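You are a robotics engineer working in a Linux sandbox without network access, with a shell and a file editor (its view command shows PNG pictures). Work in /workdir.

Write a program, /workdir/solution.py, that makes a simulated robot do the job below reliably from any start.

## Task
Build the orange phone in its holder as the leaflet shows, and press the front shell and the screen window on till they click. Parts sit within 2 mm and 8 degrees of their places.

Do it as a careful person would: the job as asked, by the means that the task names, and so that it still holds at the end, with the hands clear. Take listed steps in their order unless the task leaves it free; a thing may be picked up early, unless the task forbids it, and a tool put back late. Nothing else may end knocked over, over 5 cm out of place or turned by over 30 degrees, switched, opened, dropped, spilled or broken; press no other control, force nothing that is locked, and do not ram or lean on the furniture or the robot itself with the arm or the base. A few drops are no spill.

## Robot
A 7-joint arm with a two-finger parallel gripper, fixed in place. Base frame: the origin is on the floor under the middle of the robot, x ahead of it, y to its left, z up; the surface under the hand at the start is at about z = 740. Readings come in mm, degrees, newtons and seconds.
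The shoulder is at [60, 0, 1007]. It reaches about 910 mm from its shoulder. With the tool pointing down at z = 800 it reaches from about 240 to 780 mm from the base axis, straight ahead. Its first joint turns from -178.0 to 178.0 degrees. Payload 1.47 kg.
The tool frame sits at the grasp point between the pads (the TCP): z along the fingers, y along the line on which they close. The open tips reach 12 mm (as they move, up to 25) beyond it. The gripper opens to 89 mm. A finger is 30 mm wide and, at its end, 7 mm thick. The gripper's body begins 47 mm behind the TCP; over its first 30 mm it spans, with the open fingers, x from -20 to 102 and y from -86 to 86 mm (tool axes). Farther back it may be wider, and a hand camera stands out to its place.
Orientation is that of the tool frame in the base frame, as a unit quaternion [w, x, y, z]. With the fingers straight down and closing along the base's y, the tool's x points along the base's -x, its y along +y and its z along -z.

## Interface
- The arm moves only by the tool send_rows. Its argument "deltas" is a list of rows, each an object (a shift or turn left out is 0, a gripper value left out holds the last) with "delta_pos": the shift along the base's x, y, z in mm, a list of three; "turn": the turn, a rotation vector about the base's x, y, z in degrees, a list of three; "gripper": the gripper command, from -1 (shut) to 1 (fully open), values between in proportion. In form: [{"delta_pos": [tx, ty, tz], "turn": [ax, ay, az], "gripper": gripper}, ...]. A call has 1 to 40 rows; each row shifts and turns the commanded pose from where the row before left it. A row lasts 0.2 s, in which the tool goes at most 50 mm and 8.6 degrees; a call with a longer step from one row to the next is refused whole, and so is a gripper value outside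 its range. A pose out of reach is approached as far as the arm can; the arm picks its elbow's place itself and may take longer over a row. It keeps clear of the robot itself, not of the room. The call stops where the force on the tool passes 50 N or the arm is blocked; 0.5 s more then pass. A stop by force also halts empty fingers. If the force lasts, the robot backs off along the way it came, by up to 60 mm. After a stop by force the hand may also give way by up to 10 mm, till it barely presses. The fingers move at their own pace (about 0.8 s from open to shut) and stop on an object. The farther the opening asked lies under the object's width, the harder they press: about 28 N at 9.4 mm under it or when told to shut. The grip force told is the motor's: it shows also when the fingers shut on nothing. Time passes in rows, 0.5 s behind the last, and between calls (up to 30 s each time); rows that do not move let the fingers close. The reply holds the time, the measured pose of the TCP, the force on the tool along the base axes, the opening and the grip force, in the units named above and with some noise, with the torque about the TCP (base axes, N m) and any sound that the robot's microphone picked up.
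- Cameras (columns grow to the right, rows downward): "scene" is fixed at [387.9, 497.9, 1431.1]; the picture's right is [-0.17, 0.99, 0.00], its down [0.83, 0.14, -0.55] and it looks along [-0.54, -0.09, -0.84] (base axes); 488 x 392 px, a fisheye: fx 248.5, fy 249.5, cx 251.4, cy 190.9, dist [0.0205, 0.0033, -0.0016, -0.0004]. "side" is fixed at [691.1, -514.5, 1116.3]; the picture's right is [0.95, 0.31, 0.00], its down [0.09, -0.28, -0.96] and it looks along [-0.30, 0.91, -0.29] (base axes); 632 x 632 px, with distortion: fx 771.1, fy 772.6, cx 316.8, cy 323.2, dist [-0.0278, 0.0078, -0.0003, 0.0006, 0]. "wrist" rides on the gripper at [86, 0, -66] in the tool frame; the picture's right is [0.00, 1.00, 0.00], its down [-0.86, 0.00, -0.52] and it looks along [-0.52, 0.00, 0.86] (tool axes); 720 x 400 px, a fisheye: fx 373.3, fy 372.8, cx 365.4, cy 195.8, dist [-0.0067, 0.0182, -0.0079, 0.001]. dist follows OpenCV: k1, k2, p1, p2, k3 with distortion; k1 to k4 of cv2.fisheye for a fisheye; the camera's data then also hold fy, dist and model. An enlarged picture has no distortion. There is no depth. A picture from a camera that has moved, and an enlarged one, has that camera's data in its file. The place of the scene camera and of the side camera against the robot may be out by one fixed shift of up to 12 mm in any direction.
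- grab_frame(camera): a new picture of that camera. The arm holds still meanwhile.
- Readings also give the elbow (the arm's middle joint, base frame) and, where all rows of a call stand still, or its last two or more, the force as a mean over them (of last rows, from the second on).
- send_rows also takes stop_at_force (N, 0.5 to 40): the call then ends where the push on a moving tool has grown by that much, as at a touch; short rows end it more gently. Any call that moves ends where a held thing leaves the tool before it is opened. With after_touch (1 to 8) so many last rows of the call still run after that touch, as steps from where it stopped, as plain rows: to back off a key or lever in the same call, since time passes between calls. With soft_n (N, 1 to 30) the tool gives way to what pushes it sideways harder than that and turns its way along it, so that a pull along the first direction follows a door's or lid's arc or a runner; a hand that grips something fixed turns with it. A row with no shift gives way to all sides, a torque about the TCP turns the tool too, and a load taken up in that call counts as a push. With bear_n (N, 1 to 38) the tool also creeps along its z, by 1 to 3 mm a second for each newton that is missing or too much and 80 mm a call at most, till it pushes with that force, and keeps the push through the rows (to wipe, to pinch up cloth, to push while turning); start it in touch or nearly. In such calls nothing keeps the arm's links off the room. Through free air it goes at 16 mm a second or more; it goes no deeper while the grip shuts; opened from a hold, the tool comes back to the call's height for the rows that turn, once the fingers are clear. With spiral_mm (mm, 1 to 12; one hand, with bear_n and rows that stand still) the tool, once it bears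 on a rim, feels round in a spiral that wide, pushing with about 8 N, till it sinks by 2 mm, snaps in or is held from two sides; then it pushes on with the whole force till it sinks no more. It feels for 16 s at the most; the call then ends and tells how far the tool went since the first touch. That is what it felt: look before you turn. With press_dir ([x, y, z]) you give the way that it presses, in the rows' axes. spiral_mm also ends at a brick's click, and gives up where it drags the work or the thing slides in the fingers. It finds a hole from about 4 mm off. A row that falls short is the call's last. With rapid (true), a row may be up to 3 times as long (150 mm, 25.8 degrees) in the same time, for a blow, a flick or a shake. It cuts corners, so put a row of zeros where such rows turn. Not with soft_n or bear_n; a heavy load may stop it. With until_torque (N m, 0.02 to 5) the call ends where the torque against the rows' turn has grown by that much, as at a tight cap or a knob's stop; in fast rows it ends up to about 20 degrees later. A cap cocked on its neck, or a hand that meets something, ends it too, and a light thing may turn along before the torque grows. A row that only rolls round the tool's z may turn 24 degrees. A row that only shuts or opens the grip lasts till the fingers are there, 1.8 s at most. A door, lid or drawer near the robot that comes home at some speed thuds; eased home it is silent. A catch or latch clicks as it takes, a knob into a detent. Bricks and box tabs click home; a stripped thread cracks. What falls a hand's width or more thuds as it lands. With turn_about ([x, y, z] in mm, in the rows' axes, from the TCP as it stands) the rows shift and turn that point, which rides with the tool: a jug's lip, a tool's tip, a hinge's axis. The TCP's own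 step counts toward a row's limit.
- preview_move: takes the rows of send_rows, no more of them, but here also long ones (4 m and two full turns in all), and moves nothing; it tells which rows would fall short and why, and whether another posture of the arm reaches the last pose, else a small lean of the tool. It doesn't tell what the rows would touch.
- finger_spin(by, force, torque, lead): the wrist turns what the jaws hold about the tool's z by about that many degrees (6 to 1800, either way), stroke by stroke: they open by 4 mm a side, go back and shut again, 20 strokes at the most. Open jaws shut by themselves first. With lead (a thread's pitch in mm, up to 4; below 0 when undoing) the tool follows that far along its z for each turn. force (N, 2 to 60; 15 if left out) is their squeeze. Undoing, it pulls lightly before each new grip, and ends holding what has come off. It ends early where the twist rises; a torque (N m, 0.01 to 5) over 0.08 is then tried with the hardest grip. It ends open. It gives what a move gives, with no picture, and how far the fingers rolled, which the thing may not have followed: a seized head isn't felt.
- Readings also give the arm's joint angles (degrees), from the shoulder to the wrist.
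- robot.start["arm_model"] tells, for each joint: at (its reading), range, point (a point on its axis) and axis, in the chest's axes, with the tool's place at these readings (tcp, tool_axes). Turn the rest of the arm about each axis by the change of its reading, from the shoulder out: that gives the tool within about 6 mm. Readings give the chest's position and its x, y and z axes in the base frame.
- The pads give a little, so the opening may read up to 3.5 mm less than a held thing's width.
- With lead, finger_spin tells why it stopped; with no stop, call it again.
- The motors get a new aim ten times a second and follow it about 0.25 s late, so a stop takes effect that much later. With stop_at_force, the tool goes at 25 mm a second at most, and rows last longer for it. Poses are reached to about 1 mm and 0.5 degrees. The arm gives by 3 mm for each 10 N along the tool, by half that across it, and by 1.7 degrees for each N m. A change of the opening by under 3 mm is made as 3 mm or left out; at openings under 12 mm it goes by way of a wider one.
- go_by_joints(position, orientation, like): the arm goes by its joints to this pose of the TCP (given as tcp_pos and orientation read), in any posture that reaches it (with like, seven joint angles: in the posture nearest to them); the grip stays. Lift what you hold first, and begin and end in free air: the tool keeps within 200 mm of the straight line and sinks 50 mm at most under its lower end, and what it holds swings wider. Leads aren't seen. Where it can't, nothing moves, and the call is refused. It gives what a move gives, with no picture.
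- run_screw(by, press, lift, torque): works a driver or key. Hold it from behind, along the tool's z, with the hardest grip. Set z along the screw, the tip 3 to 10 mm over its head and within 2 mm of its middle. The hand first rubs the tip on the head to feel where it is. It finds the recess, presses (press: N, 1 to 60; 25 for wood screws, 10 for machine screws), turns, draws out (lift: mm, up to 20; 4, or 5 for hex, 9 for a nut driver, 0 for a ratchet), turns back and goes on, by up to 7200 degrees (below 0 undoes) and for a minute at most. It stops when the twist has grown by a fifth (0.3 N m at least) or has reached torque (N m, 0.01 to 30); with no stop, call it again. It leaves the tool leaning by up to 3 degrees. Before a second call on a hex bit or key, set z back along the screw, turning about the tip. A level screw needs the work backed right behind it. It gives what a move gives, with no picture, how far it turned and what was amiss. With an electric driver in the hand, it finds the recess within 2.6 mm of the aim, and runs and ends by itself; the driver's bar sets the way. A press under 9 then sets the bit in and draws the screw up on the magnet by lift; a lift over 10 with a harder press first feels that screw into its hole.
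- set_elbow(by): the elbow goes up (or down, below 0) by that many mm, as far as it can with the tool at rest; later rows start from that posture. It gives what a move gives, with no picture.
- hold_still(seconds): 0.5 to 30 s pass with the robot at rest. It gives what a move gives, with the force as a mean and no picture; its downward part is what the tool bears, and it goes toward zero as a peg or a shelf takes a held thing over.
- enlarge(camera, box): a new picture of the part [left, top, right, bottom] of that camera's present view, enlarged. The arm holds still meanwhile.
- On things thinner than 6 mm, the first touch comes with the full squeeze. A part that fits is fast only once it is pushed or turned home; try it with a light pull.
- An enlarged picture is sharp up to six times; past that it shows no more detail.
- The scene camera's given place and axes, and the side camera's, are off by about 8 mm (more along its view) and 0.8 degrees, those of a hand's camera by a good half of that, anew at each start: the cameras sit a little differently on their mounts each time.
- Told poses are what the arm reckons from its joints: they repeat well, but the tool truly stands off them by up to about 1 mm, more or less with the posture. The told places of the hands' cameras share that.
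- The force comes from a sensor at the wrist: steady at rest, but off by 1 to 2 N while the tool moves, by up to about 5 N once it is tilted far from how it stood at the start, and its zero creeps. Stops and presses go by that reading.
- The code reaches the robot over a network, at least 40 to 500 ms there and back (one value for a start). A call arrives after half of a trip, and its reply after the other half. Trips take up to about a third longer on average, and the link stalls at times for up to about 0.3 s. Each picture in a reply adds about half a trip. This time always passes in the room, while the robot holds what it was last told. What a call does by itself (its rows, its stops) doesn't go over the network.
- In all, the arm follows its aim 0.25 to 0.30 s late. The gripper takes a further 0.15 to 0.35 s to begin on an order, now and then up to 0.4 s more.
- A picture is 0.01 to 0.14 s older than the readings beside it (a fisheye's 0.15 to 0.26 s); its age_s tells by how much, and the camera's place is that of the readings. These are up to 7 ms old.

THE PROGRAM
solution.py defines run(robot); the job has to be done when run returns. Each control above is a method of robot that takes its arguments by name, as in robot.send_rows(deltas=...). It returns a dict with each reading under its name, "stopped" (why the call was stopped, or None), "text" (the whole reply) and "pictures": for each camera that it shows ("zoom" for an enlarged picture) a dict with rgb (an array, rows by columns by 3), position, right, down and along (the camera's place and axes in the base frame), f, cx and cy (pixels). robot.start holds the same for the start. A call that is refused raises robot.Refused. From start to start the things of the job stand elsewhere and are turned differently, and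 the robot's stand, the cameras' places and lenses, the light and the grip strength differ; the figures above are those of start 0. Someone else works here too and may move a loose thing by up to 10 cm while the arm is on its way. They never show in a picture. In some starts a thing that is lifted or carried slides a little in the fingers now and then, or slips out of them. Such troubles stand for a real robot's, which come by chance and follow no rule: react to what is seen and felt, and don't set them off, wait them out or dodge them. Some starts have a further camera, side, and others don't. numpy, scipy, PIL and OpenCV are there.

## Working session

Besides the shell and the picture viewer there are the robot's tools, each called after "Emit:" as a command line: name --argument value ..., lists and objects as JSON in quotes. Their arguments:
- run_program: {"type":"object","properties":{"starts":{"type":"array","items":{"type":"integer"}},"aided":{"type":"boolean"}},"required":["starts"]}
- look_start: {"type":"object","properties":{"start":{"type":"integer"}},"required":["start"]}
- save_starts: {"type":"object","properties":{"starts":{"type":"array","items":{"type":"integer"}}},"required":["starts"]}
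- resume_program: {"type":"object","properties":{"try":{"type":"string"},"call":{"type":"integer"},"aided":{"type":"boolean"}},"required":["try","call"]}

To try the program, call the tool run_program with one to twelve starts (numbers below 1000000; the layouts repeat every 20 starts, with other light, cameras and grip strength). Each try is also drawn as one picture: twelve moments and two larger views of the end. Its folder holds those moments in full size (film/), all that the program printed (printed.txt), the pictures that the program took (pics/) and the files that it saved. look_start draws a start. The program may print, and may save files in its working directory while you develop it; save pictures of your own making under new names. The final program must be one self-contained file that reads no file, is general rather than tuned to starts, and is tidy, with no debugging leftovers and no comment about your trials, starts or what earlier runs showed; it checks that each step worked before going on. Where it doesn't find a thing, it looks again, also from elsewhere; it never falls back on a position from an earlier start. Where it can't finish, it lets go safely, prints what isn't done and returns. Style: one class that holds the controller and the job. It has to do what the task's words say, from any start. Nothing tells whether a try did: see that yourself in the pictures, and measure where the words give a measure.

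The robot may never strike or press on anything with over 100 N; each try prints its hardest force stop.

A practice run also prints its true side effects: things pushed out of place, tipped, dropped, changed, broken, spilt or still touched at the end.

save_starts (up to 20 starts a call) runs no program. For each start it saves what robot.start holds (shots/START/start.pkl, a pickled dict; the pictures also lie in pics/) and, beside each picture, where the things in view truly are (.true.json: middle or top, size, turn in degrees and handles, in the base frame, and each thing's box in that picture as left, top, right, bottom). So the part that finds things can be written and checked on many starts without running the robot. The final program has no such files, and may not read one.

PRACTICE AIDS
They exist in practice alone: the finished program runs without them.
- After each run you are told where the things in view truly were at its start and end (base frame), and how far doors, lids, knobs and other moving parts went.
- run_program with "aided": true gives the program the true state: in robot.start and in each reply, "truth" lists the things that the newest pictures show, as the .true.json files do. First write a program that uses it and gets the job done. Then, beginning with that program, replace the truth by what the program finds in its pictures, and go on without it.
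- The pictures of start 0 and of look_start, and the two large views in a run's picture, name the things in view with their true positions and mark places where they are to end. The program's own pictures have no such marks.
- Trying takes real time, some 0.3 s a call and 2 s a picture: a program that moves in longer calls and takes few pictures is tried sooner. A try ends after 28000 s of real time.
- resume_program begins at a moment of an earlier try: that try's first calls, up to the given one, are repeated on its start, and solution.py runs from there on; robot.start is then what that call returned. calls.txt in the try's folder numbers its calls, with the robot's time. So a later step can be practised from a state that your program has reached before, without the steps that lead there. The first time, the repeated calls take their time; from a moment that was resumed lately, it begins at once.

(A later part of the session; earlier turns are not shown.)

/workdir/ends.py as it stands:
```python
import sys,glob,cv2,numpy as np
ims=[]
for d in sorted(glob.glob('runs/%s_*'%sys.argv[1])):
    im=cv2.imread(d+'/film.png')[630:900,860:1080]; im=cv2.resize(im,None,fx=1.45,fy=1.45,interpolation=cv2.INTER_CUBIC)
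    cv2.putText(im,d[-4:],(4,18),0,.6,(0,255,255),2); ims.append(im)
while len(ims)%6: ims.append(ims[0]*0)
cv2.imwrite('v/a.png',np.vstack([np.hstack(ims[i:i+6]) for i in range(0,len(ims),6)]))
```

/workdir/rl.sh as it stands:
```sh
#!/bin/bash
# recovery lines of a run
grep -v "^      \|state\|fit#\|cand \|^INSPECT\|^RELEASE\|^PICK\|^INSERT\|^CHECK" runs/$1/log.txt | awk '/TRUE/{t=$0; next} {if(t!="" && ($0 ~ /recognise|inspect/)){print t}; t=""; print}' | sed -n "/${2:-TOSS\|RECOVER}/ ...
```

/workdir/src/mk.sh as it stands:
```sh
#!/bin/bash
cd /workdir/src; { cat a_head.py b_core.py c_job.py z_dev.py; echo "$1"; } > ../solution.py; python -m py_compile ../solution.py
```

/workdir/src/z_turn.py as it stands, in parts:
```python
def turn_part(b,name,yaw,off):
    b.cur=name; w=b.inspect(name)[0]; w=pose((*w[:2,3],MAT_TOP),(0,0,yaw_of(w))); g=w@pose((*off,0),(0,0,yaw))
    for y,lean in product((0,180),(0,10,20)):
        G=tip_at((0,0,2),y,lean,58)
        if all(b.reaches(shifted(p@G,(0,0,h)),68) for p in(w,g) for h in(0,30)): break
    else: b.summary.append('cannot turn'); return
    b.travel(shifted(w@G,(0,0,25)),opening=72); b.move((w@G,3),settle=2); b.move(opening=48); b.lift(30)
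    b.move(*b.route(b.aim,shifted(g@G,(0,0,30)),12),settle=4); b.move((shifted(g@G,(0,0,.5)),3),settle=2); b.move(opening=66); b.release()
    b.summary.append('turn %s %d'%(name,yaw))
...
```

Emit:
run_program --starts '[1234,1354,1343,1363,1290,1347,1355,1357,1344,1346]' --aided true

```text
start 1234: the program ran to its end; ended at 626 s after 259 calls; force stops 0; side effects: none; picture: runs/057_start1234/film.png
truly, at the start (base frame, mm): rear housing middle [435.0, 418.0, 752.0], turned -44.0 degrees; phone cell middle [700.0, 215.0, 756.0], turned -50.0 degrees; ringer middle [742.0, 172.0, 756.0], turned -50.0 degrees; vibrator motor middle [601.0, 128.0, 756.0], turned -50.0 degrees; rear camera middle [640.0, 82.0, 756.0], turned -50.0 degrees; torch diode middle [563.0, 96.0, 756.0], turned -50.0 degrees; torch diode middle [601.0, 50.0, 756.0], turned -50.0 degrees; earphone connector middle [675.0, 33.0, 756.0], turned -50.0 degrees; aerial strip middle [660.0, 145.0, 756.0], turned -50.0 degrees; charging connector middle [638.0, 2.0, 756.0], turned -50.0 degrees; mouthpiece capsule middle [524.0, 64.0, 756.0], turned -50.0 degrees; main board middle [756.0, 98.0, 754.0], turned -50.0 degrees; phone screen middle [347.0, 328.0, 755.0], turned -44.0 degrees; earpiece middle [563.0, 18.0, 755.0], turned -50.0 degrees; call key strip middle [362.0, 210.0, 757.0], turned -44.0 degrees; number pad middle [294.0, 272.0, 757.0], turned -44.0 degrees
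truly, at the end (base frame, mm): rear housing middle [568.0, 229.0, 756.0], turned -45.0 degrees; phone cell middle [700.0, 215.0, 756.0], turned -50.0 degrees; ringer middle [742.0, 172.0, 756.0], turned -50.0 degrees; vibrator motor middle [601.0, 128.0, 756.0], turned -50.0 degrees; rear camera middle [640.0, 82.0, 756.0], turned -50.0 degrees; torch diode middle [563.0, 96.0, 756.0], turned -50.0 degrees; torch diode middle [601.0, 50.0, 756.0], turned -50.0 degrees; earphone connector middle [675.0, 33.0, 756.0], turned -50.0 degrees; aerial strip middle [660.0, 145.0, 756.0], turned -50.0 degrees; charging connector middle [638.0, 2.0, 756.0], turned -50.0 degrees; mouthpiece capsule middle [524.0, 64.0, 756.0], turned -50.0 degrees; main board middle [568.0, 230.0, 760.0], turned -45.0 degrees; phone screen middle [347.0, 328.0, 755.0], turned -44.0 degrees; earpiece middle [563.0, 18.0, 755.0], turned -50.0 degrees; call key strip middle [362.0, 210.0, 757.0], turned -44.0 degrees; number pad middle [294.0, 272.0, 757.0], turned -44.0 degrees
toss housing:2/3R1 toss shell:2/4R1 | fitted 3

start 1354: the program ran to its end; ended at 608 s after 255 calls; force stops 0; side effects: none; picture: runs/057_start1354/film.png
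truly, at the start (base frame, mm): rear housing middle [435.0, 418.0, 752.0], turned -44.0 degrees; phone cell middle [700.0, 215.0, 756.0], turned -50.0 degrees; ringer middle [742.0, 172.0, 756.0], turned -50.0 degrees; vibrator motor middle [601.0, 128.0, 756.0], turned -50.0 degrees; rear camera middle [640.0, 82.0, 756.0], turned -50.0 degrees; torch diode middle [563.0, 96.0, 756.0], turned -50.0 degrees; torch diode middle [601.0, 50.0, 756.0], turned -50.0 degrees; earphone connector middle [675.0, 33.0, 756.0], turned -50.0 degrees; aerial strip middle [660.0, 145.0, 756.0], turned -50.0 degrees; charging connector middle [638.0, 2.0, 756.0], turned -50.0 degrees; mouthpiece capsule middle [524.0, 64.0, 756.0], turned -50.0 degrees; main board middle [756.0, 98.0, 754.0], turned -50.0 degrees; phone screen middle [347.0, 328.0, 755.0], turned -44.0 degrees; earpiece middle [563.0, 18.0, 755.0], turned -50.0 degrees; call key strip middle [362.0, 210.0, 757.0], turned -44.0 degrees; number pad middle [294.0, 272.0, 757.0], turned -44.0 degrees
truly, at the end (base frame, mm): rear housing middle [568.0, 229.0, 756.0], turned -45.0 degrees; phone cell middle [700.0, 215.0, 756.0], turned -50.0 degrees; ringer middle [742.0, 172.0, 756.0], turned -50.0 degrees; vibrator motor middle [601.0, 128.0, 756.0], turned -50.0 degrees; rear camera middle [640.0, 82.0, 756.0], turned -50.0 degrees; torch diode middle [563.0, 96.0, 756.0], turned -50.0 degrees; torch diode middle [601.0, 50.0, 756.0], turned -50.0 degrees; earphone connector middle [675.0, 33.0, 756.0], turned -50.0 degrees; aerial strip middle [660.0, 145.0, 756.0], turned -50.0 degrees; charging connector middle [638.0, 2.0, 756.0], turned -50.0 degrees; mouthpiece capsule middle [524.0, 64.0, 756.0],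 turned -50.0 degrees; main board middle [568.0, 229.0, 760.0], turned -45.0 degrees; phone screen middle [347.0, 328.0, 755.0], turned -44.0 degrees; earpiece middle [563.0, 18.0, 755.0], turned -50.0 degrees; call key strip middle [362.0, 210.0, 757.0], turned -44.0 degrees; number pad middle [294.0, 272.0, 757.0], turned -44.0 degrees
toss housing:2/3R1 toss shell:2/3R1 | fitted 3

start 1343: the program ran to its end; ended at 74 s after 35 calls; force stops 0; side effects: none; picture: runs/057_start1343/film.png
truly, at the start (base frame, mm): rear housing middle [519.0, 483.0, 752.0], turned -45.0 degrees; phone cell middle [769.0, 294.0, 756.0], turned -47.0 degrees; ringer middle [813.0, 253.0, 756.0], turned -47.0 degrees; vibrator motor middle [676.0, 200.0, 756.0], turned -47.0 degrees; rear camera middle [717.0, 157.0, 756.0], turned -47.0 degrees; torch diode middle [640.0, 166.0, 756.0], turned -47.0 degrees; torch diode middle [681.0, 122.0, 756.0], turned -47.0 degrees; earphone connector middle [756.0, 110.0, 756.0], turned -47.0 degrees; aerial strip middle [733.0, 221.0, 756.0], turned -47.0 degrees; charging connector middle [721.0, 77.0, 756.0], turned -47.0 degrees; mouthpiece capsule middle [604.0, 131.0, 756.0], turned -47.0 degrees; main board middle [833.0, 180.0, 754.0], turned -47.0 degrees; phone screen middle [430.0, 393.0, 755.0], turned -45.0 degrees; earpiece middle [645.0, 88.0, 755.0], turned -47.0 degrees; call key strip middle [444.0, 276.0, 757.0], turned -45.0 degrees; number pad middle [376.0, 338.0, 757.0], turned -45.0 degrees
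truly, at the end (base frame, mm): rear housing middle [519.0, 483.0, 752.0], turned -45.0 degrees; phone cell middle [769.0, 294.0, 756.0], turned -47.0 degrees; ringer middle [813.0, 253.0, 756.0], turned -47.0 degrees; vibrator motor middle [676.0, 200.0, 756.0], turned -47.0 degrees; rear camera middle [717.0, 157.0, 756.0], turned -47.0 degrees; torch diode middle [640.0, 166.0, 756.0], turned -47.0 degrees; torch diode middle [681.0, 122.0, 756.0], turned -47.0 degrees; earphone connector middle [756.0, 110.0, 756.0], turned -47.0 degrees; aerial strip middle [733.0, 221.0, 756.0], turned -47.0 degrees; charging connector middle [721.0, 77.0, 756.0], turned -47.0 degrees; mouthpiece capsule middle [604.0, 131.0, 756.0], turned -47.0 degrees; main board middle [833.0, 180.0, 754.0], turned -47.0 degrees; phone screen middle [430.0, 393.0, 755.0], turned -45.0 degrees; earpiece middle [645.0, 88.0, 755.0], turned -47.0 degrees; call key strip middle [444.0, 276.0, 757.0], turned -45.0 degrees; number pad middle [376.0, 338.0, 757.0], turned -45.0 degrees
CRASH     return self.place(base) @ pose(place)
           ~~~~~~~~~~^^^^^^
  File "solution.py", line 1070, in place
    return self.holder if name == 'holder' else self.seat(name) @ self.fitted[name]
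                                                                  ~~~~~~~~~~~^^^^^^
KeyError: 'housing'
 | fitted 0

start 1363: the program ran to its end; ended at 240 s after 72 calls; force stops 0; side effects: none; picture: runs/057_start1363/film.png
truly, at the start (base frame, mm): rear housing middle [519.0, 483.0, 752.0], turned -45.0 degrees; phone cell middle [769.0, 294.0, 756.0], turned -47.0 degrees; ringer middle [813.0, 253.0, 756.0], turned -47.0 degrees; vibrator motor middle [676.0, 200.0, 756.0], turned -47.0 degrees; rear camera middle [717.0, 157.0, 756.0], turned -47.0 degrees; torch diode middle [640.0, 166.0, 756.0], turned -47.0 degrees; torch diode middle [681.0, 122.0, 756.0], turned -47.0 degrees; earphone connector middle [756.0, 110.0, 756.0], turned -47.0 degrees; aerial strip middle [733.0, 221.0, 756.0], turned -47.0 degrees; charging connector middle [721.0, 77.0, 756.0], turned -47.0 degrees; mouthpiece capsule middle [604.0, 131.0, 756.0], turned -47.0 degrees; main board middle [833.0, 180.0, 754.0], turned -47.0 degrees; phone screen middle [430.0, 393.0, 755.0], turned -45.0 degrees; earpiece middle [645.0, 88.0, 755.0], turned -47.0 degrees; call key strip middle [444.0, 276.0, 757.0], turned -45.0 degrees; number pad middle [376.0, 338.0, 757.0], turned -45.0 degrees
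truly, at the end (base frame, mm): rear housing middle [516.0, 479.0, 752.0], turned 141.0 degrees; phone cell middle [769.0, 294.0, 756.0], turned -47.0 degrees; ringer middle [813.0, 253.0, 756.0], turned -47.0 degrees; vibrator motor middle [676.0, 200.0, 756.0], turned -47.0 degrees; rear camera middle [717.0, 157.0, 756.0], turned -47.0 degrees; torch diode middle [640.0, 166.0, 756.0], turned -47.0 degrees; torch diode middle [681.0, 122.0, 756.0], turned -47.0 degrees; earphone connector middle [756.0, 110.0, 756.0], turned -47.0 degrees; aerial strip middle [733.0, 221.0, 756.0], turned -47.0 degrees; charging connector middle [721.0, 77.0, 756.0], turned -47.0 degrees; mouthpiece capsule middle [604.0, 131.0, 756.0], turned -47.0 degrees; main board middle [833.0, 180.0, 754.0], turned -47.0 degrees; phone screen middle [430.0, 393.0, 755.0], turned -45.0 degrees; earpiece middle [645.0, 88.0, 755.0], turned -47.0 degrees; call key strip middle [444.0, 276.0, 757.0], turned -45.0 degrees; number pad middle [376.0, 338.0, 757.0], turned -45.0 degrees
turn housing -174 CRASH where, stuck):
                     ~~~~~~~~~~~^^^^^^^^^^^^^^^^^^^^
  File "solution.py", line 1752, in f
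    if k=='rescue': print('RESCUE',a[0],HP(a[1]),a[2]); b.n_res+=1
                                                        ^^^^^^^
AttributeError: 'PhoneBuilder' object has no attribute 'n_res'
 | fitted 0

start 1290: the program ran to its end; ended at 232 s after 67 calls; force stops 0; side effects: none; picture: runs/057_start1290/film.png
truly, at the start (base frame, mm): rear housing middle [524.0, 483.0, 752.0], turned -47.0 degrees; phone cell middle [782.0, 282.0, 756.0], turned -45.0 degrees; ringer middle [827.0, 243.0, 756.0], turned -45.0 degrees; vibrator motor middle [691.0, 187.0, 756.0], turned -45.0 degrees; rear camera middle [734.0, 144.0, 756.0], turned -45.0 degrees; torch diode middle [656.0, 151.0, 756.0], turned -45.0 degrees; torch diode middle [698.0, 109.0, 756.0], turned -45.0 degrees; earphone connector middle [773.0, 99.0, 756.0], turned -45.0 degrees; aerial strip middle [748.0, 209.0, 756.0], turned -45.0 degrees; charging connector middle [739.0, 65.0, 756.0], turned -45.0 degrees; mouthpiece capsule middle [620.0, 116.0, 756.0], turned -45.0 degrees; main board middle [848.0, 171.0, 754.0], turned -45.0 degrees; phone screen middle [431.0, 397.0, 755.0], turned -47.0 degrees; earpiece middle [663.0, 74.0, 755.0], turned -45.0 degrees; call key strip middle [439.0, 279.0, 757.0], turned -47.0 degrees; number pad middle [375.0, 345.0, 757.0], turned -47.0 degrees
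truly, at the end (base frame, mm): rear housing middle [521.0, 479.0, 752.0], turned 148.0 degrees; phone cell middle [782.0, 282.0, 756.0], turned -45.0 degrees; ringer middle [827.0, 243.0, 756.0], turned -45.0 degrees; vibrator motor middle [691.0, 187.0, 756.0], turned -45.0 degrees; rear camera middle [734.0, 144.0, 756.0], turned -45.0 degrees; torch diode middle [656.0, 151.0, 756.0], turned -45.0 degrees; torch diode middle [698.0, 109.0, 756.0], turned -45.0 degrees; earphone connector middle [773.0, 99.0, 756.0], turned -45.0 degrees; aerial strip middle [748.0, 209.0, 756.0], turned -45.0 degrees; charging connector middle [739.0, 65.0, 756.0], turned -45.0 degrees; mouthpiece capsule middle [620.0, 116.0, 756.0], turned -45.0 degrees; main board middle [848.0, 171.0, 754.0], turned -45.0 degrees; phone screen middle [431.0, 397.0, 755.0], turned -47.0 degrees; earpiece middle [663.0, 74.0, 755.0], turned -45.0 degrees; call key strip middle [439.0, 279.0, 757.0], turned -47.0 degrees; number pad middle [375.0, 345.0, 757.0], turned -47.0 degrees
turn housing -165 CRASH where, stuck):
                     ~~~~~~~~~~~^^^^^^^^^^^^^^^^^^^^
  File "solution.py", line 1752, in f
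    if k=='rescue': print('RESCUE',a[0],HP(a[1]),a[2]); b.n_res+=1
                                                        ^^^^^^^
AttributeError: 'PhoneBuilder' object has no attribute 'n_res'
 | fitted 0

start 1347: the program ran to its end; ended at 73 s after 35 calls; force stops 0; side effects: none; picture: runs/057_start1347/film.png
truly, at the start (base frame, mm): rear housing middle [519.0, 396.0, 752.0], turned -44.0 degrees; phone cell middle [773.0, 204.0, 756.0], turned -47.0 degrees; ringer middle [817.0, 162.0, 756.0], turned -47.0 degrees; vibrator motor middle [679.0, 111.0, 756.0], turned -47.0 degrees; rear camera middle [719.0, 67.0, 756.0], turned -47.0 degrees; torch diode middle [642.0, 77.0, 756.0], turned -47.0 degrees; torch diode middle [682.0, 33.0, 756.0], turned -47.0 degrees; earphone connector middle [757.0, 20.0, 756.0], turned -47.0 degrees; aerial strip middle [736.0, 131.0, 756.0], turned -47.0 degrees; charging connector middle [722.0, -12.0, 756.0], turned -47.0 degrees; mouthpiece capsule middle [605.0, 43.0, 756.0], turned -47.0 degrees; main board middle [835.0, 89.0, 754.0], turned -47.0 degrees; phone screen middle [431.0, 305.0, 755.0], turned -44.0 degrees; earpiece middle [646.0, -1.0, 755.0], turned -47.0 degrees; call key strip middle [446.0, 188.0, 757.0], turned -44.0 degrees; number pad middle [378.0, 250.0, 757.0], turned -44.0 degrees
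truly, at the end (base frame, mm): rear housing middle [519.0, 396.0, 752.0], turned -44.0 degrees; phone cell middle [773.0, 204.0, 756.0], turned -47.0 degrees; ringer middle [817.0, 162.0, 756.0], turned -47.0 degrees; vibrator motor middle [679.0, 111.0, 756.0], turned -47.0 degrees; rear camera middle [719.0, 67.0, 756.0], turned -47.0 degrees; torch diode middle [642.0, 77.0, 756.0], turned -47.0 degrees; torch diode middle [682.0, 33.0, 756.0], turned -47.0 degrees; earphone connector middle [757.0, 20.0, 756.0], turned -47.0 degrees; aerial strip middle [736.0, 131.0, 756.0], turned -47.0 degrees; charging connector middle [722.0, -12.0, 756.0], turned -47.0 degrees; mouthpiece capsule middle [605.0, 43.0, 756.0], turned -47.0 degrees; main board middle [835.0, 89.0, 754.0], turned -47.0 degrees; phone screen middle [431.0, 305.0, 755.0], turned -44.0 degrees; earpiece middle [646.0, -1.0, 755.0], turned -47.0 degrees; call key strip middle [446.0, 188.0, 757.0], turned -44.0 degrees; number pad middle [378.0, 250.0, 757.0], turned -44.0 degrees
CRASH     return self.place(base) @ pose(place)
           ~~~~~~~~~~^^^^^^
  File "solution.py", line 1070, in place
    return self.holder if name == 'holder' else self.seat(name) @ self.fitted[name]
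                                                                  ~~~~~~~~~~~^^^^^^
KeyError: 'housing'
 | fitted 0

start 1355: the program ran to its end; ended at 88 s after 42 calls; force stops 0; side effects: none; picture: runs/057_start1355/film.png
truly, at the start (base frame, mm): rear housing middle [453.0, 339.0, 752.0], turned -51.0 degrees; phone cell middle [705.0, 136.0, 756.0], turned -46.0 degrees; ringer middle [750.0, 96.0, 756.0], turned -46.0 degrees; vibrator motor middle [614.0, 41.0, 756.0], turned -46.0 degrees; rear camera middle [656.0, -2.0, 756.0], turned -46.0 degrees; torch diode middle [578.0, 6.0, 756.0], turned -46.0 degrees; torch diode middle [620.0, -37.0, 756.0], turned -46.0 degrees; earphone connector middle [695.0, -48.0, 756.0], turned -46.0 degrees; aerial strip middle [671.0, 63.0, 756.0], turned -46.0 degrees; charging connector middle [661.0, -81.0, 756.0], turned -46.0 degrees; mouthpiece capsule middle [542.0, -29.0, 756.0], turned -46.0 degrees; main board middle [771.0, 24.0, 754.0], turned -46.0 degrees; phone screen middle [355.0, 260.0, 755.0], turned -51.0 degrees; earpiece middle [584.0, -72.0, 755.0], turned -46.0 degrees; call key strip middle [355.0, 142.0, 757.0], turned -51.0 degrees; number pad middle [295.0, 212.0, 757.0], turned -51.0 degrees
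truly, at the end (base frame, mm): rear housing middle [453.0, 339.0, 752.0], turned -51.0 degrees; phone cell middle [705.0, 136.0, 756.0], turned -46.0 degrees; ringer middle [750.0, 96.0, 756.0], turned -46.0 degrees; vibrator motor middle [614.0, 41.0, 756.0], turned -46.0 degrees; rear camera middle [656.0, -2.0, 756.0], turned -46.0 degrees; torch diode middle [578.0, 6.0, 756.0], turned -46.0 degrees; torch diode middle [620.0, -37.0, 756.0], turned -46.0 degrees; earphone connector middle [695.0, -48.0, 756.0], turned -46.0 degrees; aerial strip middle [671.0, 63.0, 756.0], turned -46.0 degrees; charging connector middle [661.0, -81.0, 756.0], turned -46.0 degrees; mouthpiece capsule middle [542.0, -29.0, 756.0], turned -46.0 degrees; main board middle [771.0, 24.0, 754.0], turned -46.0 degrees; phone screen middle [355.0, 260.0, 755.0], turned -51.0 degrees; earpiece middle [584.0, -72.0, 755.0], turned -46.0 degrees; call key strip middle [355.0, 142.0, 757.0], turned -51.0 degrees; number pad middle [295.0, 212.0, 757.0], turned -51.0 degrees
CRASH     return self.place(base) @ pose(place)
           ~~~~~~~~~~^^^^^^
  File "solution.py", line 1070, in place
    return self.holder if name == 'holder' else self.seat(name) @ self.fitted[name]
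                                                                  ~~~~~~~~~~~^^^^^^
KeyError: 'housing'
 | fitted 0

start 1357: the program ran to its end; ended at 92 s after 39 calls; force stops 0; side effects: none; picture: runs/057_start1357/film.png
truly, at the start (base frame, mm): rear housing middle [424.0, 383.0, 752.0], turned -45.0 degrees; phone cell middle [681.0, 169.0, 756.0], turned -47.0 degrees; ringer middle [724.0, 128.0, 756.0], turned -47.0 degrees; vibrator motor middle [587.0, 77.0, 756.0], turned -47.0 degrees; rear camera middle [628.0, 33.0, 756.0], turned -47.0 degrees; torch diode middle [550.0, 43.0, 756.0], turned -47.0 degrees; torch diode middle [591.0, -1.0, 756.0], turned -47.0 degrees; earphone connector middle [666.0, -14.0, 756.0], turned -47.0 degrees; aerial strip middle [644.0, 97.0, 756.0], turned -47.0 degrees; charging connector middle [630.0, -47.0, 756.0], turned -47.0 degrees; mouthpiece capsule middle [514.0, 8.0, 756.0], turned -47.0 degrees; main board middle [743.0, 55.0, 754.0], turned -47.0 degrees; phone screen middle [334.0, 293.0, 755.0], turned -45.0 degrees; earpiece middle [554.0, -35.0, 755.0], turned -47.0 degrees; call key strip middle [347.0, 176.0, 757.0], turned -45.0 degrees; number pad middle [280.0, 239.0, 757.0], turned -45.0 degrees
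truly, at the end (base frame, mm): rear housing middle [424.0, 383.0, 752.0], turned -45.0 degrees; phone cell middle [681.0, 169.0, 756.0], turned -47.0 degrees; ringer middle [724.0, 128.0, 756.0], turned -47.0 degrees; vibrator motor middle [587.0, 77.0, 756.0], turned -47.0 degrees; rear camera middle [628.0, 33.0, 756.0], turned -47.0 degrees; torch diode middle [550.0, 43.0, 756.0], turned -47.0 degrees; torch diode middle [591.0, -1.0, 756.0], turned -47.0 degrees; earphone connector middle [666.0, -14.0, 756.0], turned -47.0 degrees; aerial strip middle [644.0, 97.0, 756.0], turned -47.0 degrees; charging connector middle [630.0, -47.0, 756.0], turned -47.0 degrees; mouthpiece capsule middle [514.0, 8.0, 756.0], turned -47.0 degrees; main board middle [743.0, 55.0, 754.0], turned -47.0 degrees; phone screen middle [334.0, 293.0, 755.0], turned -45.0 degrees; earpiece middle [554.0, -35.0, 755.0], turned -47.0 degrees; call key strip middle [347.0, 176.0, 757.0], turned -45.0 degrees; number pad middle [280.0, 239.0, 757.0], turned -45.0 degrees
CRASH     return self.place(base) @ pose(place)
           ~~~~~~~~~~^^^^^^
  File "solution.py", line 1070, in place
    return self.holder if name == 'holder' else self.seat(name) @ self.fitted[name]
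                                                                  ~~~~~~~~~~~^^^^^^
KeyError: 'housing'
 | fitted 0

start 1344: the program ran to its end; ended at 77 s after 37 calls; force stops 0; side effects: none; picture: runs/057_start1344/film.png
truly, at the start (base frame, mm): rear housing middle [514.0, 128.0, 752.0], turned -92.0 degrees; phone cell middle [538.0, -200.0, 756.0], turned -85.0 degrees; ringer middle [548.0, -259.0, 756.0], turned -85.0 degrees; vibrator motor middle [407.0, -216.0, 756.0], turned -85.0 degrees; rear camera middle [413.0, -275.0, 756.0], turned -85.0 degrees; torch diode middle [357.0, -220.0, 756.0], turned -85.0 degrees; torch diode middle [363.0, -280.0, 756.0], turned -85.0 degrees; earphone connector middle [414.0, -335.0, 756.0], turned -85.0 degrees; aerial strip middle [465.0, -235.0, 756.0], turned -85.0 degrees; charging connector middle [366.0, -340.0, 756.0], turned -85.0 degrees; mouthpiece capsule middle [308.0, -224.0, 756.0], turned -85.0 degrees; main board middle [518.0, -328.0, 754.0], turned -85.0 degrees; phone screen middle [388.0, 132.0, 755.0], turned -92.0 degrees; earpiece middle [313.0, -284.0, 755.0], turned -85.0 degrees; call key strip middle [311.0, 43.0, 757.0], turned -92.0 degrees; number pad middle [311.0, 135.0, 757.0], turned -92.0 degrees
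truly, at the end (base frame, mm): rear housing middle [514.0, 128.0, 752.0], turned -92.0 degrees; phone cell middle [538.0, -200.0, 756.0], turned -85.0 degrees; ringer middle [548.0, -259.0, 756.0], turned -85.0 degrees; vibrator motor middle [407.0, -216.0, 756.0], turned -85.0 degrees; rear camera middle [413.0, -275.0, 756.0], turned -85.0 degrees; torch diode middle [357.0, -220.0, 756.0], turned -85.0 degrees; torch diode middle [363.0, -280.0, 756.0], turned -85.0 degrees; earphone connector middle [414.0, -335.0, 756.0], turned -85.0 degrees; aerial strip middle [465.0, -235.0, 756.0], turned -85.0 degrees; charging connector middle [366.0, -340.0, 756.0], turned -85.0 degrees; mouthpiece capsule middle [308.0, -224.0, 756.0], turned -85.0 degrees; main board middle [518.0, -328.0, 754.0], turned -85.0 degrees; phone screen middle [388.0, 132.0, 755.0], turned -92.0 degrees; earpiece middle [313.0, -284.0, 755.0], turned -85.0 degrees; call key strip middle [311.0, 43.0, 757.0], turned -92.0 degrees; number pad middle [311.0, 135.0, 757.0], turned -92.0 degrees
CRASH     return self.place(base) @ pose(place)
           ~~~~~~~~~~^^^^^^
  File "solution.py", line 1070, in place
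    return self.holder if name == 'holder' else self.seat(name) @ self.fitted[name]
                                                                  ~~~~~~~~~~~^^^^^^
KeyError: 'housing'
 | fitted 0

start 1346: the program ran to its end; ended at 223 s after 79 calls; force stops 0; side effects: none; picture: runs/057_start1346/film.png
truly, at the start (base frame, mm): rear housing middle [513.0, 36.0, 752.0], turned -88.0 degrees; phone cell middle [547.0, -281.0, 756.0], turned -91.0 degrees; ringer middle [551.0, -341.0, 756.0], turned -91.0 degrees; vibrator motor middle [415.0, -283.0, 756.0], turned -91.0 degrees; rear camera middle [415.0, -343.0, 756.0], turned -91.0 degrees; torch diode middle [365.0, -283.0, 756.0], turned -91.0 degrees; torch diode middle [365.0, -343.0, 756.0], turned -91.0 degrees; earphone connector middle [410.0, -403.0, 756.0], turned -91.0 degrees; aerial strip middle [471.0, -308.0, 756.0], turned -91.0 degrees; charging connector middle [362.0, -403.0, 756.0], turned -91.0 degrees; mouthpiece capsule middle [315.0, -282.0, 756.0], turned -91.0 degrees; main board middle [514.0, -406.0, 754.0], turned -91.0 degrees; phone screen middle [387.0, 31.0, 755.0], turned -88.0 degrees; earpiece middle [315.0, -342.0, 755.0], turned -91.0 degrees; call key strip middle [317.0, -64.0, 757.0], turned -88.0 degrees; number pad middle [310.0, 28.0, 757.0], turned -88.0 degrees
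truly, at the end (base frame, mm): rear housing middle [508.0, 36.0, 752.0], turned 107.0 degrees; phone cell middle [547.0, -281.0, 756.0], turned -91.0 degrees; ringer middle [551.0, -341.0, 756.0], turned -91.0 degrees; vibrator motor middle [415.0, -283.0, 756.0], turned -91.0 degrees; rear camera middle [415.0, -343.0, 756.0], turned -91.0 degrees; torch diode middle [365.0, -283.0, 756.0], turned -91.0 degrees; torch diode middle [365.0, -343.0, 756.0], turned -91.0 degrees; earphone connector middle [410.0, -403.0, 756.0], turned -91.0 degrees; aerial strip middle [471.0, -308.0, 756.0], turned -91.0 degrees; charging connector middle [362.0, -403.0, 756.0], turned -91.0 degrees; mouthpiece capsule middle [315.0, -282.0, 756.0], turned -91.0 degrees; main board middle [514.0, -406.0, 754.0], turned -91.0 degrees; phone screen middle [387.0, 31.0, 755.0], turned -88.0 degrees; earpiece middle [315.0, -342.0, 755.0], turned -91.0 degrees; call key strip middle [317.0, -64.0, 757.0], turned -88.0 degrees; number pad middle [310.0, 28.0, 757.0], turned -88.0 degrees
turn housing -165 CRASH e 1659, in assemble
    arrived = self.pick(name, *sight) and self.insert(name)
              ~~~~~~~~~^^^^^^^^^^^^^^
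  File "solution.py", line 1760, in f
    if k=='pick': b.n_pick+=1
                  ^^^^^^^^
AttributeError: 'PhoneBuilder' object has no attribute 'n_pick'. Did you mean: 'pick'?
 | fitted 0
```

```bash
cd /workdir/src; sed -i "s/b.cur=name; w=b.inspect(name)\[0\];/b.fitted={'housing':np.eye(4)}; w=b.inspect(name)[0]; b.fitted={};/" z_turn.py; ./mk.sh "$(cat z_turn.py)"
```

```text
(no output)
```

Emit:
run_program --starts '[1343,1363,1290,1347,1355,1357,1344,1346]' --aided true

```text
start 1343: the program ran to its end; ended at 859 s after 349 calls; force stops 0; side effects: none; picture: runs/058_start1343/film.png
truly, at the start (base frame, mm): rear housing middle [519.0, 483.0, 752.0], turned -45.0 degrees; phone cell middle [769.0, 294.0, 756.0], turned -47.0 degrees; ringer middle [813.0, 253.0, 756.0], turned -47.0 degrees; vibrator motor middle [676.0, 200.0, 756.0], turned -47.0 degrees; rear camera middle [717.0, 157.0, 756.0], turned -47.0 degrees; torch diode middle [640.0, 166.0, 756.0], turned -47.0 degrees; torch diode middle [681.0, 122.0, 756.0], turned -47.0 degrees; earphone connector middle [756.0, 110.0, 756.0], turned -47.0 degrees; aerial strip middle [733.0, 221.0, 756.0], turned -47.0 degrees; charging connector middle [721.0, 77.0, 756.0], turned -47.0 degrees; mouthpiece capsule middle [604.0, 131.0, 756.0], turned -47.0 degrees; main board middle [833.0, 180.0, 754.0], turned -47.0 degrees; phone screen middle [430.0, 393.0, 755.0], turned -45.0 degrees; earpiece middle [645.0, 88.0, 755.0], turned -47.0 degrees; call key strip middle [444.0, 276.0, 757.0], turned -45.0 degrees; number pad middle [376.0, 338.0, 757.0], turned -45.0 degrees
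truly, at the end (base frame, mm): rear housing middle [639.0, 300.0, 756.0], turned -45.0 degrees; phone cell middle [769.0, 294.0, 756.0], turned -47.0 degrees; ringer middle [813.0, 253.0, 756.0], turned -47.0 degrees; vibrator motor middle [676.0, 200.0, 756.0], turned -47.0 degrees; rear camera middle [673.0, 332.0, 755.0], turned -46.0 degrees; torch diode middle [640.0, 166.0, 756.0], turned -47.0 degrees; torch diode middle [681.0, 122.0, 756.0], turned -47.0 degrees; earphone connector middle [756.0, 110.0, 756.0], turned -47.0 degrees; aerial strip middle [733.0, 221.0, 756.0], turned -47.0 degrees; charging connector middle [721.0, 77.0, 756.0], turned -47.0 degrees; mouthpiece capsule middle [604.0, 131.0, 756.0], turned -47.0 degrees; main board middle [639.0, 300.0, 760.0], turned -45.0 degrees; phone screen middle [430.0, 393.0, 755.0], turned -45.0 degrees; earpiece middle [645.0, 88.0, 755.0], turned -47.0 degrees; call key strip middle [444.0, 276.0, 757.0], turned -45.0 degrees; number pad middle [376.0, 338.0, 757.0], turned -45.0 degrees
turn shell -168 toss camera:2/9R4 shell:1/3R1 | fitted 4

start 1363: the program ran to its end; ended at 972 s after 341 calls; force stops 0; side effects: none; picture: runs/058_start1363/film.png
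truly, at the start (base frame, mm): rear housing middle [519.0, 483.0, 752.0], turned -45.0 degrees; phone cell middle [769.0, 294.0, 756.0], turned -47.0 degrees; ringer middle [813.0, 253.0, 756.0], turned -47.0 degrees; vibrator motor middle [676.0, 200.0, 756.0], turned -47.0 degrees; rear camera middle [717.0, 157.0, 756.0], turned -47.0 degrees; torch diode middle [640.0, 166.0, 756.0], turned -47.0 degrees; torch diode middle [681.0, 122.0, 756.0], turned -47.0 degrees; earphone connector middle [756.0, 110.0, 756.0], turned -47.0 degrees; aerial strip middle [733.0, 221.0, 756.0], turned -47.0 degrees; charging connector middle [721.0, 77.0, 756.0], turned -47.0 degrees; mouthpiece capsule middle [604.0, 131.0, 756.0], turned -47.0 degrees; main board middle [833.0, 180.0, 754.0], turned -47.0 degrees; phone screen middle [430.0, 393.0, 755.0], turned -45.0 degrees; earpiece middle [645.0, 88.0, 755.0], turned -47.0 degrees; call key strip middle [444.0, 276.0, 757.0], turned -45.0 degrees; number pad middle [376.0, 338.0, 757.0], turned -45.0 degrees
truly, at the end (base frame, mm): rear housing middle [639.0, 299.0, 756.0], turned -45.0 degrees; phone cell middle [769.0, 294.0, 756.0], turned -47.0 degrees; ringer middle [813.0, 253.0, 756.0], turned -47.0 degrees; vibrator motor middle [676.0, 200.0, 756.0], turned -47.0 degrees; rear camera middle [717.0, 157.0, 756.0], turned -47.0 degrees; torch diode middle [640.0, 166.0, 756.0], turned -47.0 degrees; torch diode middle [689.0, 334.0, 755.0], turned 135.0 degrees; earphone connector middle [756.0, 110.0, 756.0], turned -47.0 degrees; aerial strip middle [733.0, 221.0, 756.0], turned -47.0 degrees; charging connector middle [721.0, 77.0, 756.0], turned -47.0 degrees; mouthpiece capsule middle [604.0, 131.0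, 756.0], turned -47.0 degrees; main board middle [639.0, 300.0, 760.0], turned -45.0 degrees; phone screen middle [430.0, 393.0, 755.0], turned -45.0 degrees; earpiece middle [645.0, 88.0, 755.0], turned -47.0 degrees; call key strip middle [444.0, 276.0, 757.0], turned -45.0 degrees; number pad middle [376.0, 338.0, 757.0], turned -45.0 degrees
turn housing -174 housing:1/5R2 toss drag drag right d:2/3R3 | fitted 4

start 1290: the program ran to its end; ended at 786 s after 270 calls; force stops 0; side effects: none; picture: runs/058_start1290/film.png
truly, at the start (base frame, mm): rear housing middle [524.0, 483.0, 752.0], turned -47.0 degrees; phone cell middle [782.0, 282.0, 756.0], turned -45.0 degrees; ringer middle [827.0, 243.0, 756.0], turned -45.0 degrees; vibrator motor middle [691.0, 187.0, 756.0], turned -45.0 degrees; rear camera middle [734.0, 144.0, 756.0], turned -45.0 degrees; torch diode middle [656.0, 151.0, 756.0], turned -45.0 degrees; torch diode middle [698.0, 109.0, 756.0], turned -45.0 degrees; earphone connector middle [773.0, 99.0, 756.0], turned -45.0 degrees; aerial strip middle [748.0, 209.0, 756.0], turned -45.0 degrees; charging connector middle [739.0, 65.0, 756.0], turned -45.0 degrees; mouthpiece capsule middle [620.0, 116.0, 756.0], turned -45.0 degrees; main board middle [848.0, 171.0, 754.0], turned -45.0 degrees; phone screen middle [431.0, 397.0, 755.0], turned -47.0 degrees; earpiece middle [663.0, 74.0, 755.0], turned -45.0 degrees; call key strip middle [439.0, 279.0, 757.0], turned -47.0 degrees; number pad middle [375.0, 345.0, 757.0], turned -47.0 degrees
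truly, at the end (base frame, mm): rear housing middle [639.0, 300.0, 756.0], turned -45.0 degrees; phone cell middle [782.0, 282.0, 756.0], turned -45.0 degrees; ringer middle [827.0, 243.0, 756.0], turned -45.0 degrees; vibrator motor middle [691.0, 187.0, 756.0], turned -45.0 degrees; rear camera middle [734.0, 144.0, 756.0], turned -45.0 degrees; torch diode middle [656.0, 151.0, 756.0], turned -45.0 degrees; torch diode middle [698.0, 109.0, 756.0], turned -45.0 degrees; earphone connector middle [773.0, 99.0, 756.0], turned -45.0 degrees; aerial strip middle [748.0, 209.0, 756.0], turned -45.0 degrees; charging connector middle [739.0, 65.0, 756.0], turned -45.0 degrees; mouthpiece capsule middle [620.0, 116.0, 756.0], turned -45.0 degrees; main board middle [640.0, 300.0, 760.0], turned -45.0 degrees; phone screen middle [431.0, 397.0, 755.0], turned -47.0 degrees; earpiece middle [663.0, 74.0, 755.0], turned -45.0 degrees; call key strip middle [439.0, 279.0, 757.0], turned -47.0 degrees; number pad middle [375.0, 345.0, 757.0], turned -47.0 degrees
turn housing -165 housing:1/5R2 toss shell:2/3R1 | fitted 3

start 1347: the program ran to its end; ended at 732 s after 302 calls; force stops 0; side effects: none; picture: runs/058_start1347/film.png
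truly, at the start (base frame, mm): rear housing middle [519.0, 396.0, 752.0], turned -44.0 degrees; phone cell middle [773.0, 204.0, 756.0], turned -47.0 degrees; ringer middle [817.0, 162.0, 756.0], turned -47.0 degrees; vibrator motor middle [679.0, 111.0, 756.0], turned -47.0 degrees; rear camera middle [719.0, 67.0, 756.0], turned -47.0 degrees; torch diode middle [642.0, 77.0, 756.0], turned -47.0 degrees; torch diode middle [682.0, 33.0, 756.0], turned -47.0 degrees; earphone connector middle [757.0, 20.0, 756.0], turned -47.0 degrees; aerial strip middle [736.0, 131.0, 756.0], turned -47.0 degrees; charging connector middle [722.0, -12.0, 756.0], turned -47.0 degrees; mouthpiece capsule middle [605.0, 43.0, 756.0], turned -47.0 degrees; main board middle [835.0, 89.0, 754.0], turned -47.0 degrees; phone screen middle [431.0, 305.0, 755.0], turned -44.0 degrees; earpiece middle [646.0, -1.0, 755.0], turned -47.0 degrees; call key strip middle [446.0, 188.0, 757.0], turned -44.0 degrees; number pad middle [378.0, 250.0, 757.0], turned -44.0 degrees
truly, at the end (base frame, mm): rear housing middle [639.0, 229.0, 756.0], turned -45.0 degrees; phone cell middle [774.0, 203.0, 756.0], turned -47.0 degrees; ringer middle [817.0, 161.0, 756.0], turned -47.0 degrees; vibrator motor middle [680.0, 110.0, 756.0], turned -47.0 degrees; rear camera middle [721.0, 66.0, 756.0], turned -47.0 degrees; torch diode middle [643.0, 76.0, 756.0], turned -47.0 degrees; torch diode middle [684.0, 32.0, 756.0], turned -47.0 degrees; earphone connector middle [758.0, 19.0, 756.0], turned -47.0 degrees; aerial strip middle [604.0, 194.0, 755.0], turned -45.0 degrees; charging connector middle [723.0, -14.0, 756.0], turned -47.0 degrees; mouthpiece capsule middle [606.0, 42.0, 756.0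], turned -47.0 degrees; main board middle [639.0, 229.0, 760.0], turned -45.0 degrees; phone screen middle [431.0, 305.0, 755.0], turned -44.0 degrees; earpiece middle [647.0, -2.0, 755.0], turned -47.0 degrees; call key strip middle [446.0, 188.0, 757.0], turned -44.0 degrees; number pad middle [378.0, 250.0, 757.0], turned -44.0 degrees
cannot turn toss aerial:2/5R3 | fitted 4

start 1355: the program ran to its end; ended at 777 s after 308 calls; force stops 0; side effects: none; picture: runs/058_start1355/film.png
truly, at the start (base frame, mm): rear housing middle [453.0, 339.0, 752.0], turned -51.0 degrees; phone cell middle [705.0, 136.0, 756.0], turned -46.0 degrees; ringer middle [750.0, 96.0, 756.0], turned -46.0 degrees; vibrator motor middle [614.0, 41.0, 756.0], turned -46.0 degrees; rear camera middle [656.0, -2.0, 756.0], turned -46.0 degrees; torch diode middle [578.0, 6.0, 756.0], turned -46.0 degrees; torch diode middle [620.0, -37.0, 756.0], turned -46.0 degrees; earphone connector middle [695.0, -48.0, 756.0], turned -46.0 degrees; aerial strip middle [671.0, 63.0, 756.0], turned -46.0 degrees; charging connector middle [661.0, -81.0, 756.0], turned -46.0 degrees; mouthpiece capsule middle [542.0, -29.0, 756.0], turned -46.0 degrees; main board middle [771.0, 24.0, 754.0], turned -46.0 degrees; phone screen middle [355.0, 260.0, 755.0], turned -51.0 degrees; earpiece middle [584.0, -72.0, 755.0], turned -46.0 degrees; call key strip middle [355.0, 142.0, 757.0], turned -51.0 degrees; number pad middle [295.0, 212.0, 757.0], turned -51.0 degrees
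truly, at the end (base frame, mm): rear housing middle [568.0, 158.0, 756.0], turned -45.0 degrees; phone cell middle [705.0, 136.0, 756.0], turned -46.0 degrees; ringer middle [750.0, 96.0, 756.0], turned -46.0 degrees; vibrator motor middle [614.0, 41.0, 756.0], turned -46.0 degrees; rear camera middle [656.0, -2.0, 756.0], turned -46.0 degrees; torch diode middle [578.0, 6.0, 756.0], turned -46.0 degrees; torch diode middle [620.0, -37.0, 756.0], turned -46.0 degrees; earphone connector middle [695.0, -48.0, 756.0], turned -46.0 degrees; aerial strip middle [671.0, 63.0, 756.0], turned -46.0 degrees; charging connector middle [661.0, -81.0, 756.0], turned -46.0 degrees; mouthpiece capsule middle [542.0, -29.0, 756.0], turned -46.0 degrees; main board middle [569.0, 158.0, 760.0], turned -45.0 degrees; phone screen middle [355.0, 260.0, 755.0], turned -51.0 degrees; earpiece middle [584.0, -72.0, 755.0], turned -46.0 degrees; call key strip middle [355.0, 142.0, 757.0], turned -51.0 degrees; number pad middle [295.0, 212.0, 757.0], turned -51.0 degrees
turn shell -165 LOST housing:2/3R1 toss shell:2/5R2 | fitted 3

start 1357: the program ran to its end; ended at 1316 s after 448 calls; force stops 0; side effects: none; picture: runs/058_start1357/film.png
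truly, at the start (base frame, mm): rear housing middle [424.0, 383.0, 752.0], turned -45.0 degrees; phone cell middle [681.0, 169.0, 756.0], turned -47.0 degrees; ringer middle [724.0, 128.0, 756.0], turned -47.0 degrees; vibrator motor middle [587.0, 77.0, 756.0], turned -47.0 degrees; rear camera middle [628.0, 33.0, 756.0], turned -47.0 degrees; torch diode middle [550.0, 43.0, 756.0], turned -47.0 degrees; torch diode middle [591.0, -1.0, 756.0], turned -47.0 degrees; earphone connector middle [666.0, -14.0, 756.0], turned -47.0 degrees; aerial strip middle [644.0, 97.0, 756.0], turned -47.0 degrees; charging connector middle [630.0, -47.0, 756.0], turned -47.0 degrees; mouthpiece capsule middle [514.0, 8.0, 756.0], turned -47.0 degrees; main board middle [743.0, 55.0, 754.0], turned -47.0 degrees; phone screen middle [334.0, 293.0, 755.0], turned -45.0 degrees; earpiece middle [554.0, -35.0, 755.0], turned -47.0 degrees; call key strip middle [347.0, 176.0, 757.0], turned -45.0 degrees; number pad middle [280.0, 239.0, 757.0], turned -45.0 degrees
truly, at the end (base frame, mm): rear housing middle [533.0, 193.0, 756.0], turned -45.0 degrees; phone cell middle [681.0, 169.0, 756.0], turned -47.0 degrees; ringer middle [544.0, 221.0, 755.0], turned 145.0 degrees; vibrator motor middle [587.0, 76.0, 756.0], turned -47.0 degrees; rear camera middle [628.0, 33.0, 756.0], turned -47.0 degrees; torch diode middle [550.0, 42.0, 756.0], turned -47.0 degrees; torch diode middle [591.0, -2.0, 756.0], turned -47.0 degrees; earphone connector middle [665.0, -14.0, 756.0], turned -47.0 degrees; aerial strip middle [644.0, 97.0, 756.0], turned -47.0 degrees; charging connector middle [630.0, -47.0, 756.0], turned -47.0 degrees; mouthpiece capsule middle [513.0, 8.0, 756.0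], turned -47.0 degrees; main board middle [533.0, 193.0, 760.0], turned -45.0 degrees; phone screen middle [335.0, 294.0, 755.0], turned -45.0 degrees; earpiece middle [554.0, -36.0, 755.0], turned -47.0 degrees; call key strip middle [347.0, 176.0, 757.0], turned -45.0 degrees; number pad middle [280.0, 239.0, 757.0], turned -45.0 degrees
turn shell -147 toss ringer:2/9R5 shell:1/5R2 | fitted 4

start 1344: the program ran to its end; ended at 569 s after 253 calls; force stops 0; side effects: none; picture: runs/058_start1344/film.png
truly, at the start (base frame, mm): rear housing middle [514.0, 128.0, 752.0], turned -92.0 degrees; phone cell middle [538.0, -200.0, 756.0], turned -85.0 degrees; ringer middle [548.0, -259.0, 756.0], turned -85.0 degrees; vibrator motor middle [407.0, -216.0, 756.0], turned -85.0 degrees; rear camera middle [413.0, -275.0, 756.0], turned -85.0 degrees; torch diode middle [357.0, -220.0, 756.0], turned -85.0 degrees; torch diode middle [363.0, -280.0, 756.0], turned -85.0 degrees; earphone connector middle [414.0, -335.0, 756.0], turned -85.0 degrees; aerial strip middle [465.0, -235.0, 756.0], turned -85.0 degrees; charging connector middle [366.0, -340.0, 756.0], turned -85.0 degrees; mouthpiece capsule middle [308.0, -224.0, 756.0], turned -85.0 degrees; main board middle [518.0, -328.0, 754.0], turned -85.0 degrees; phone screen middle [388.0, 132.0, 755.0], turned -92.0 degrees; earpiece middle [313.0, -284.0, 755.0], turned -85.0 degrees; call key strip middle [311.0, 43.0, 757.0], turned -92.0 degrees; number pad middle [311.0, 135.0, 757.0], turned -92.0 degrees
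truly, at the end (base frame, mm): rear housing middle [464.0, -90.0, 756.0], turned -90.0 degrees; phone cell middle [538.0, -200.0, 756.0], turned -85.0 degrees; ringer middle [548.0, -259.0, 756.0], turned -85.0 degrees; vibrator motor middle [491.0, -106.0, 755.0], turned -90.0 degrees; rear camera middle [413.0, -275.0, 756.0], turned -85.0 degrees; torch diode middle [357.0, -220.0, 756.0], turned -85.0 degrees; torch diode middle [363.0, -280.0, 756.0], turned -85.0 degrees; earphone connector middle [414.0, -335.0, 756.0], turned -85.0 degrees; aerial strip middle [465.0, -235.0, 756.0], turned -85.0 degrees; charging connector middle [366.0, -340.0, 756.0], turned -85.0 degrees; mouthpiece capsule middle [308.0, -224.0, 756.0], turned -85.0 degrees; main board middle [464.0, -90.0, 760.0], turned -90.0 degrees; phone screen middle [388.0, 132.0, 755.0], turned -92.0 degrees; earpiece middle [313.0, -284.0, 755.0], turned -85.0 degrees; call key strip middle [311.0, 43.0, 757.0], turned -92.0 degrees; number pad middle [311.0, 135.0, 757.0], turned -92.0 degrees
turn shell 180 toss motor:2/3R1 | fitted 4

start 1346: the program ran to its end; ended at 606 s after 233 calls; force stops 0; side effects: none; picture: runs/058_start1346/film.png
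truly, at the start (base frame, mm): rear housing middle [513.0, 36.0, 752.0], turned -88.0 degrees; phone cell middle [547.0, -281.0, 756.0], turned -91.0 degrees; ringer middle [551.0, -341.0, 756.0], turned -91.0 degrees; vibrator motor middle [415.0, -283.0, 756.0], turned -91.0 degrees; rear camera middle [415.0, -343.0, 756.0], turned -91.0 degrees; torch diode middle [365.0, -283.0, 756.0], turned -91.0 degrees; torch diode middle [365.0, -343.0, 756.0], turned -91.0 degrees; earphone connector middle [410.0, -403.0, 756.0], turned -91.0 degrees; aerial strip middle [471.0, -308.0, 756.0], turned -91.0 degrees; charging connector middle [362.0, -403.0, 756.0], turned -91.0 degrees; mouthpiece capsule middle [315.0, -282.0, 756.0], turned -91.0 degrees; main board middle [514.0, -406.0, 754.0], turned -91.0 degrees; phone screen middle [387.0, 31.0, 755.0], turned -88.0 degrees; earpiece middle [315.0, -342.0, 755.0], turned -91.0 degrees; call key strip middle [317.0, -64.0, 757.0], turned -88.0 degrees; number pad middle [310.0, 28.0, 757.0], turned -88.0 degrees
truly, at the end (base frame, mm): rear housing middle [464.0, -190.0, 756.0], turned -90.0 degrees; phone cell middle [547.0, -281.0, 756.0], turned -91.0 degrees; ringer middle [551.0, -341.0, 756.0], turned -91.0 degrees; vibrator motor middle [415.0, -283.0, 756.0], turned -91.0 degrees; rear camera middle [415.0, -343.0, 756.0], turned -91.0 degrees; torch diode middle [365.0, -283.0, 756.0], turned -91.0 degrees; torch diode middle [365.0, -343.0, 756.0], turned -91.0 degrees; earphone connector middle [410.0, -403.0, 756.0], turned -91.0 degrees; aerial strip middle [471.0, -308.0, 756.0], turned -91.0 degrees; charging connector middle [362.0, -403.0, 756.0], turned -91.0 degrees; mouthpiece capsule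 middle [315.0, -282.0, 756.0], turned -91.0 degrees; main board middle [464.0, -190.0, 760.0], turned -90.0 degrees; phone screen middle [387.0, 31.0, 755.0], turned -88.0 degrees; earpiece middle [315.0, -342.0, 755.0], turned -91.0 degrees; call key strip middle [317.0, -64.0, 757.0], turned -88.0 degrees; number pad middle [310.0, 28.0, 757.0], turned -88.0 degrees
turn housing -165 toss shell:2/3R1 | fitted 3
```

```bash
cd /workdir; python ends.py 058; for r in 058_start1363 058_start1357 058_start1355; do echo $r; ./rl.sh $r | grep "examine\|RESCUE\|drag\|=>\|recover\|^The\|TOSS" | grep -A3 "housing\|shell" | grep -v "^--" | head -22; done
```

```text
058_start1363
RESCUE ('housing', 'top') [-214.6 40.0 -4][-0.0 -0.0 -173] 0
   examine ('top', '[-213.7 39.3 -1][-2.6 -4.7 60]')
   recover True
=> housing False off  picks 0 touches 2 t=314 real 93
The housing is not where it lay; looking for it.
   examine ('top', '[-213.7 39.4 -0][-2.6 -4.7 60]')
RESCUE ('housing', 'top') [-213.7 39.4 -0][-2.6 -4.7 60] 0
   examine ('top', '[-214.3 40.0 -4][0.0 0.0 0]')
   recover True
=> housing False off  picks 0 touches 4 t=424 real 196
=> housing True off [0.2 0] picks 1 touches 5 t=492 real 244
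TOSS right diode [2.8 45.2 0] 25
The right diode did not reach its seat; looking for it.
   examine ('side', '[11.5 129.5 -10][0.0 0.0 -15]')
=> shell True off [-0.2 -0] picks 1 touches 1 t=969 real 84
058_start1357
The shell is not where it lay; looking for it.
   examine ('top', '[-110.1 46.6 -4][-0.0 -0.0 -147]')
RESCUE ('shell', 'top') [-110.1 46.6 -4][-0.0 -0.0 -147] 0
   examine ('top', '[-109.0 47.1 -0][8.0 4.8 -117]')
   recover True
=> shell False off  picks 0 touches 2 t=1108 real 64
The shell is not where it lay; looking for it.
   examine ('top', '[-109.0 47.0 0][8.0 4.9 -117]')
RESCUE ('shell', 'top') [-109.0 47.0 0][8.0 4.9 -117] 0
   examine ('top', '[-110.1 46.7 -4][-0.0 0.0 33]')
   recover True
=> shell False off  picks 0 touches 4 t=1216 real 142
=> shell True off [0.3 -0] picks 1 touches 5 t=1313 real 214
058_start1355
RESCUE ('housing', 'top') [-7.9 -1.4 3][-1.7 3.4 -6] 0
   examine ('top', '[-208.1 48.1 -3][0.0 0.0 -0]')
   recover True
=> housing False off  picks 1 touches 2 t=340 real 127
=> housing True off [0.0 -0] picks 2 touches 3 t=398 real 167
=> board True off [0.3 -0] picks 1 touches 2 t=469 real 80
The shell is not where it lay; looking for it.
   examine ('top', '[-110.1 29.5 -3][-0.0 -0.0 -171]')
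RESCUE ('shell', 'top') [-110.1 29.5 -3][-0.0 -0.0 -171] 0
   examine ('top', '[-110.6 30.4 -3][0.0 0.0 158]')
   recover True
=> shell False off  picks 0 touches 2 t=547 real 70
TOSS shell [-84.5 25.1 0] 13.44820782815325
The shell did not reach its seat; looking for it.
   examine ('top', '[-84.9 26.9 -3][0.0 0.0 170]')
RESCUE ('shell', 'top') [-84.9 26.9 -3][0.0 0.0 170] 0
   examine ('top', '[-110.5 30.0 -3][-0.0 0.0 8]')
   recover True
=> shell False off  picks 1 touches 4 t=693 real 191
=> shell True off [0.3 -0] picks 2 touches 5 t=774 real 256
```

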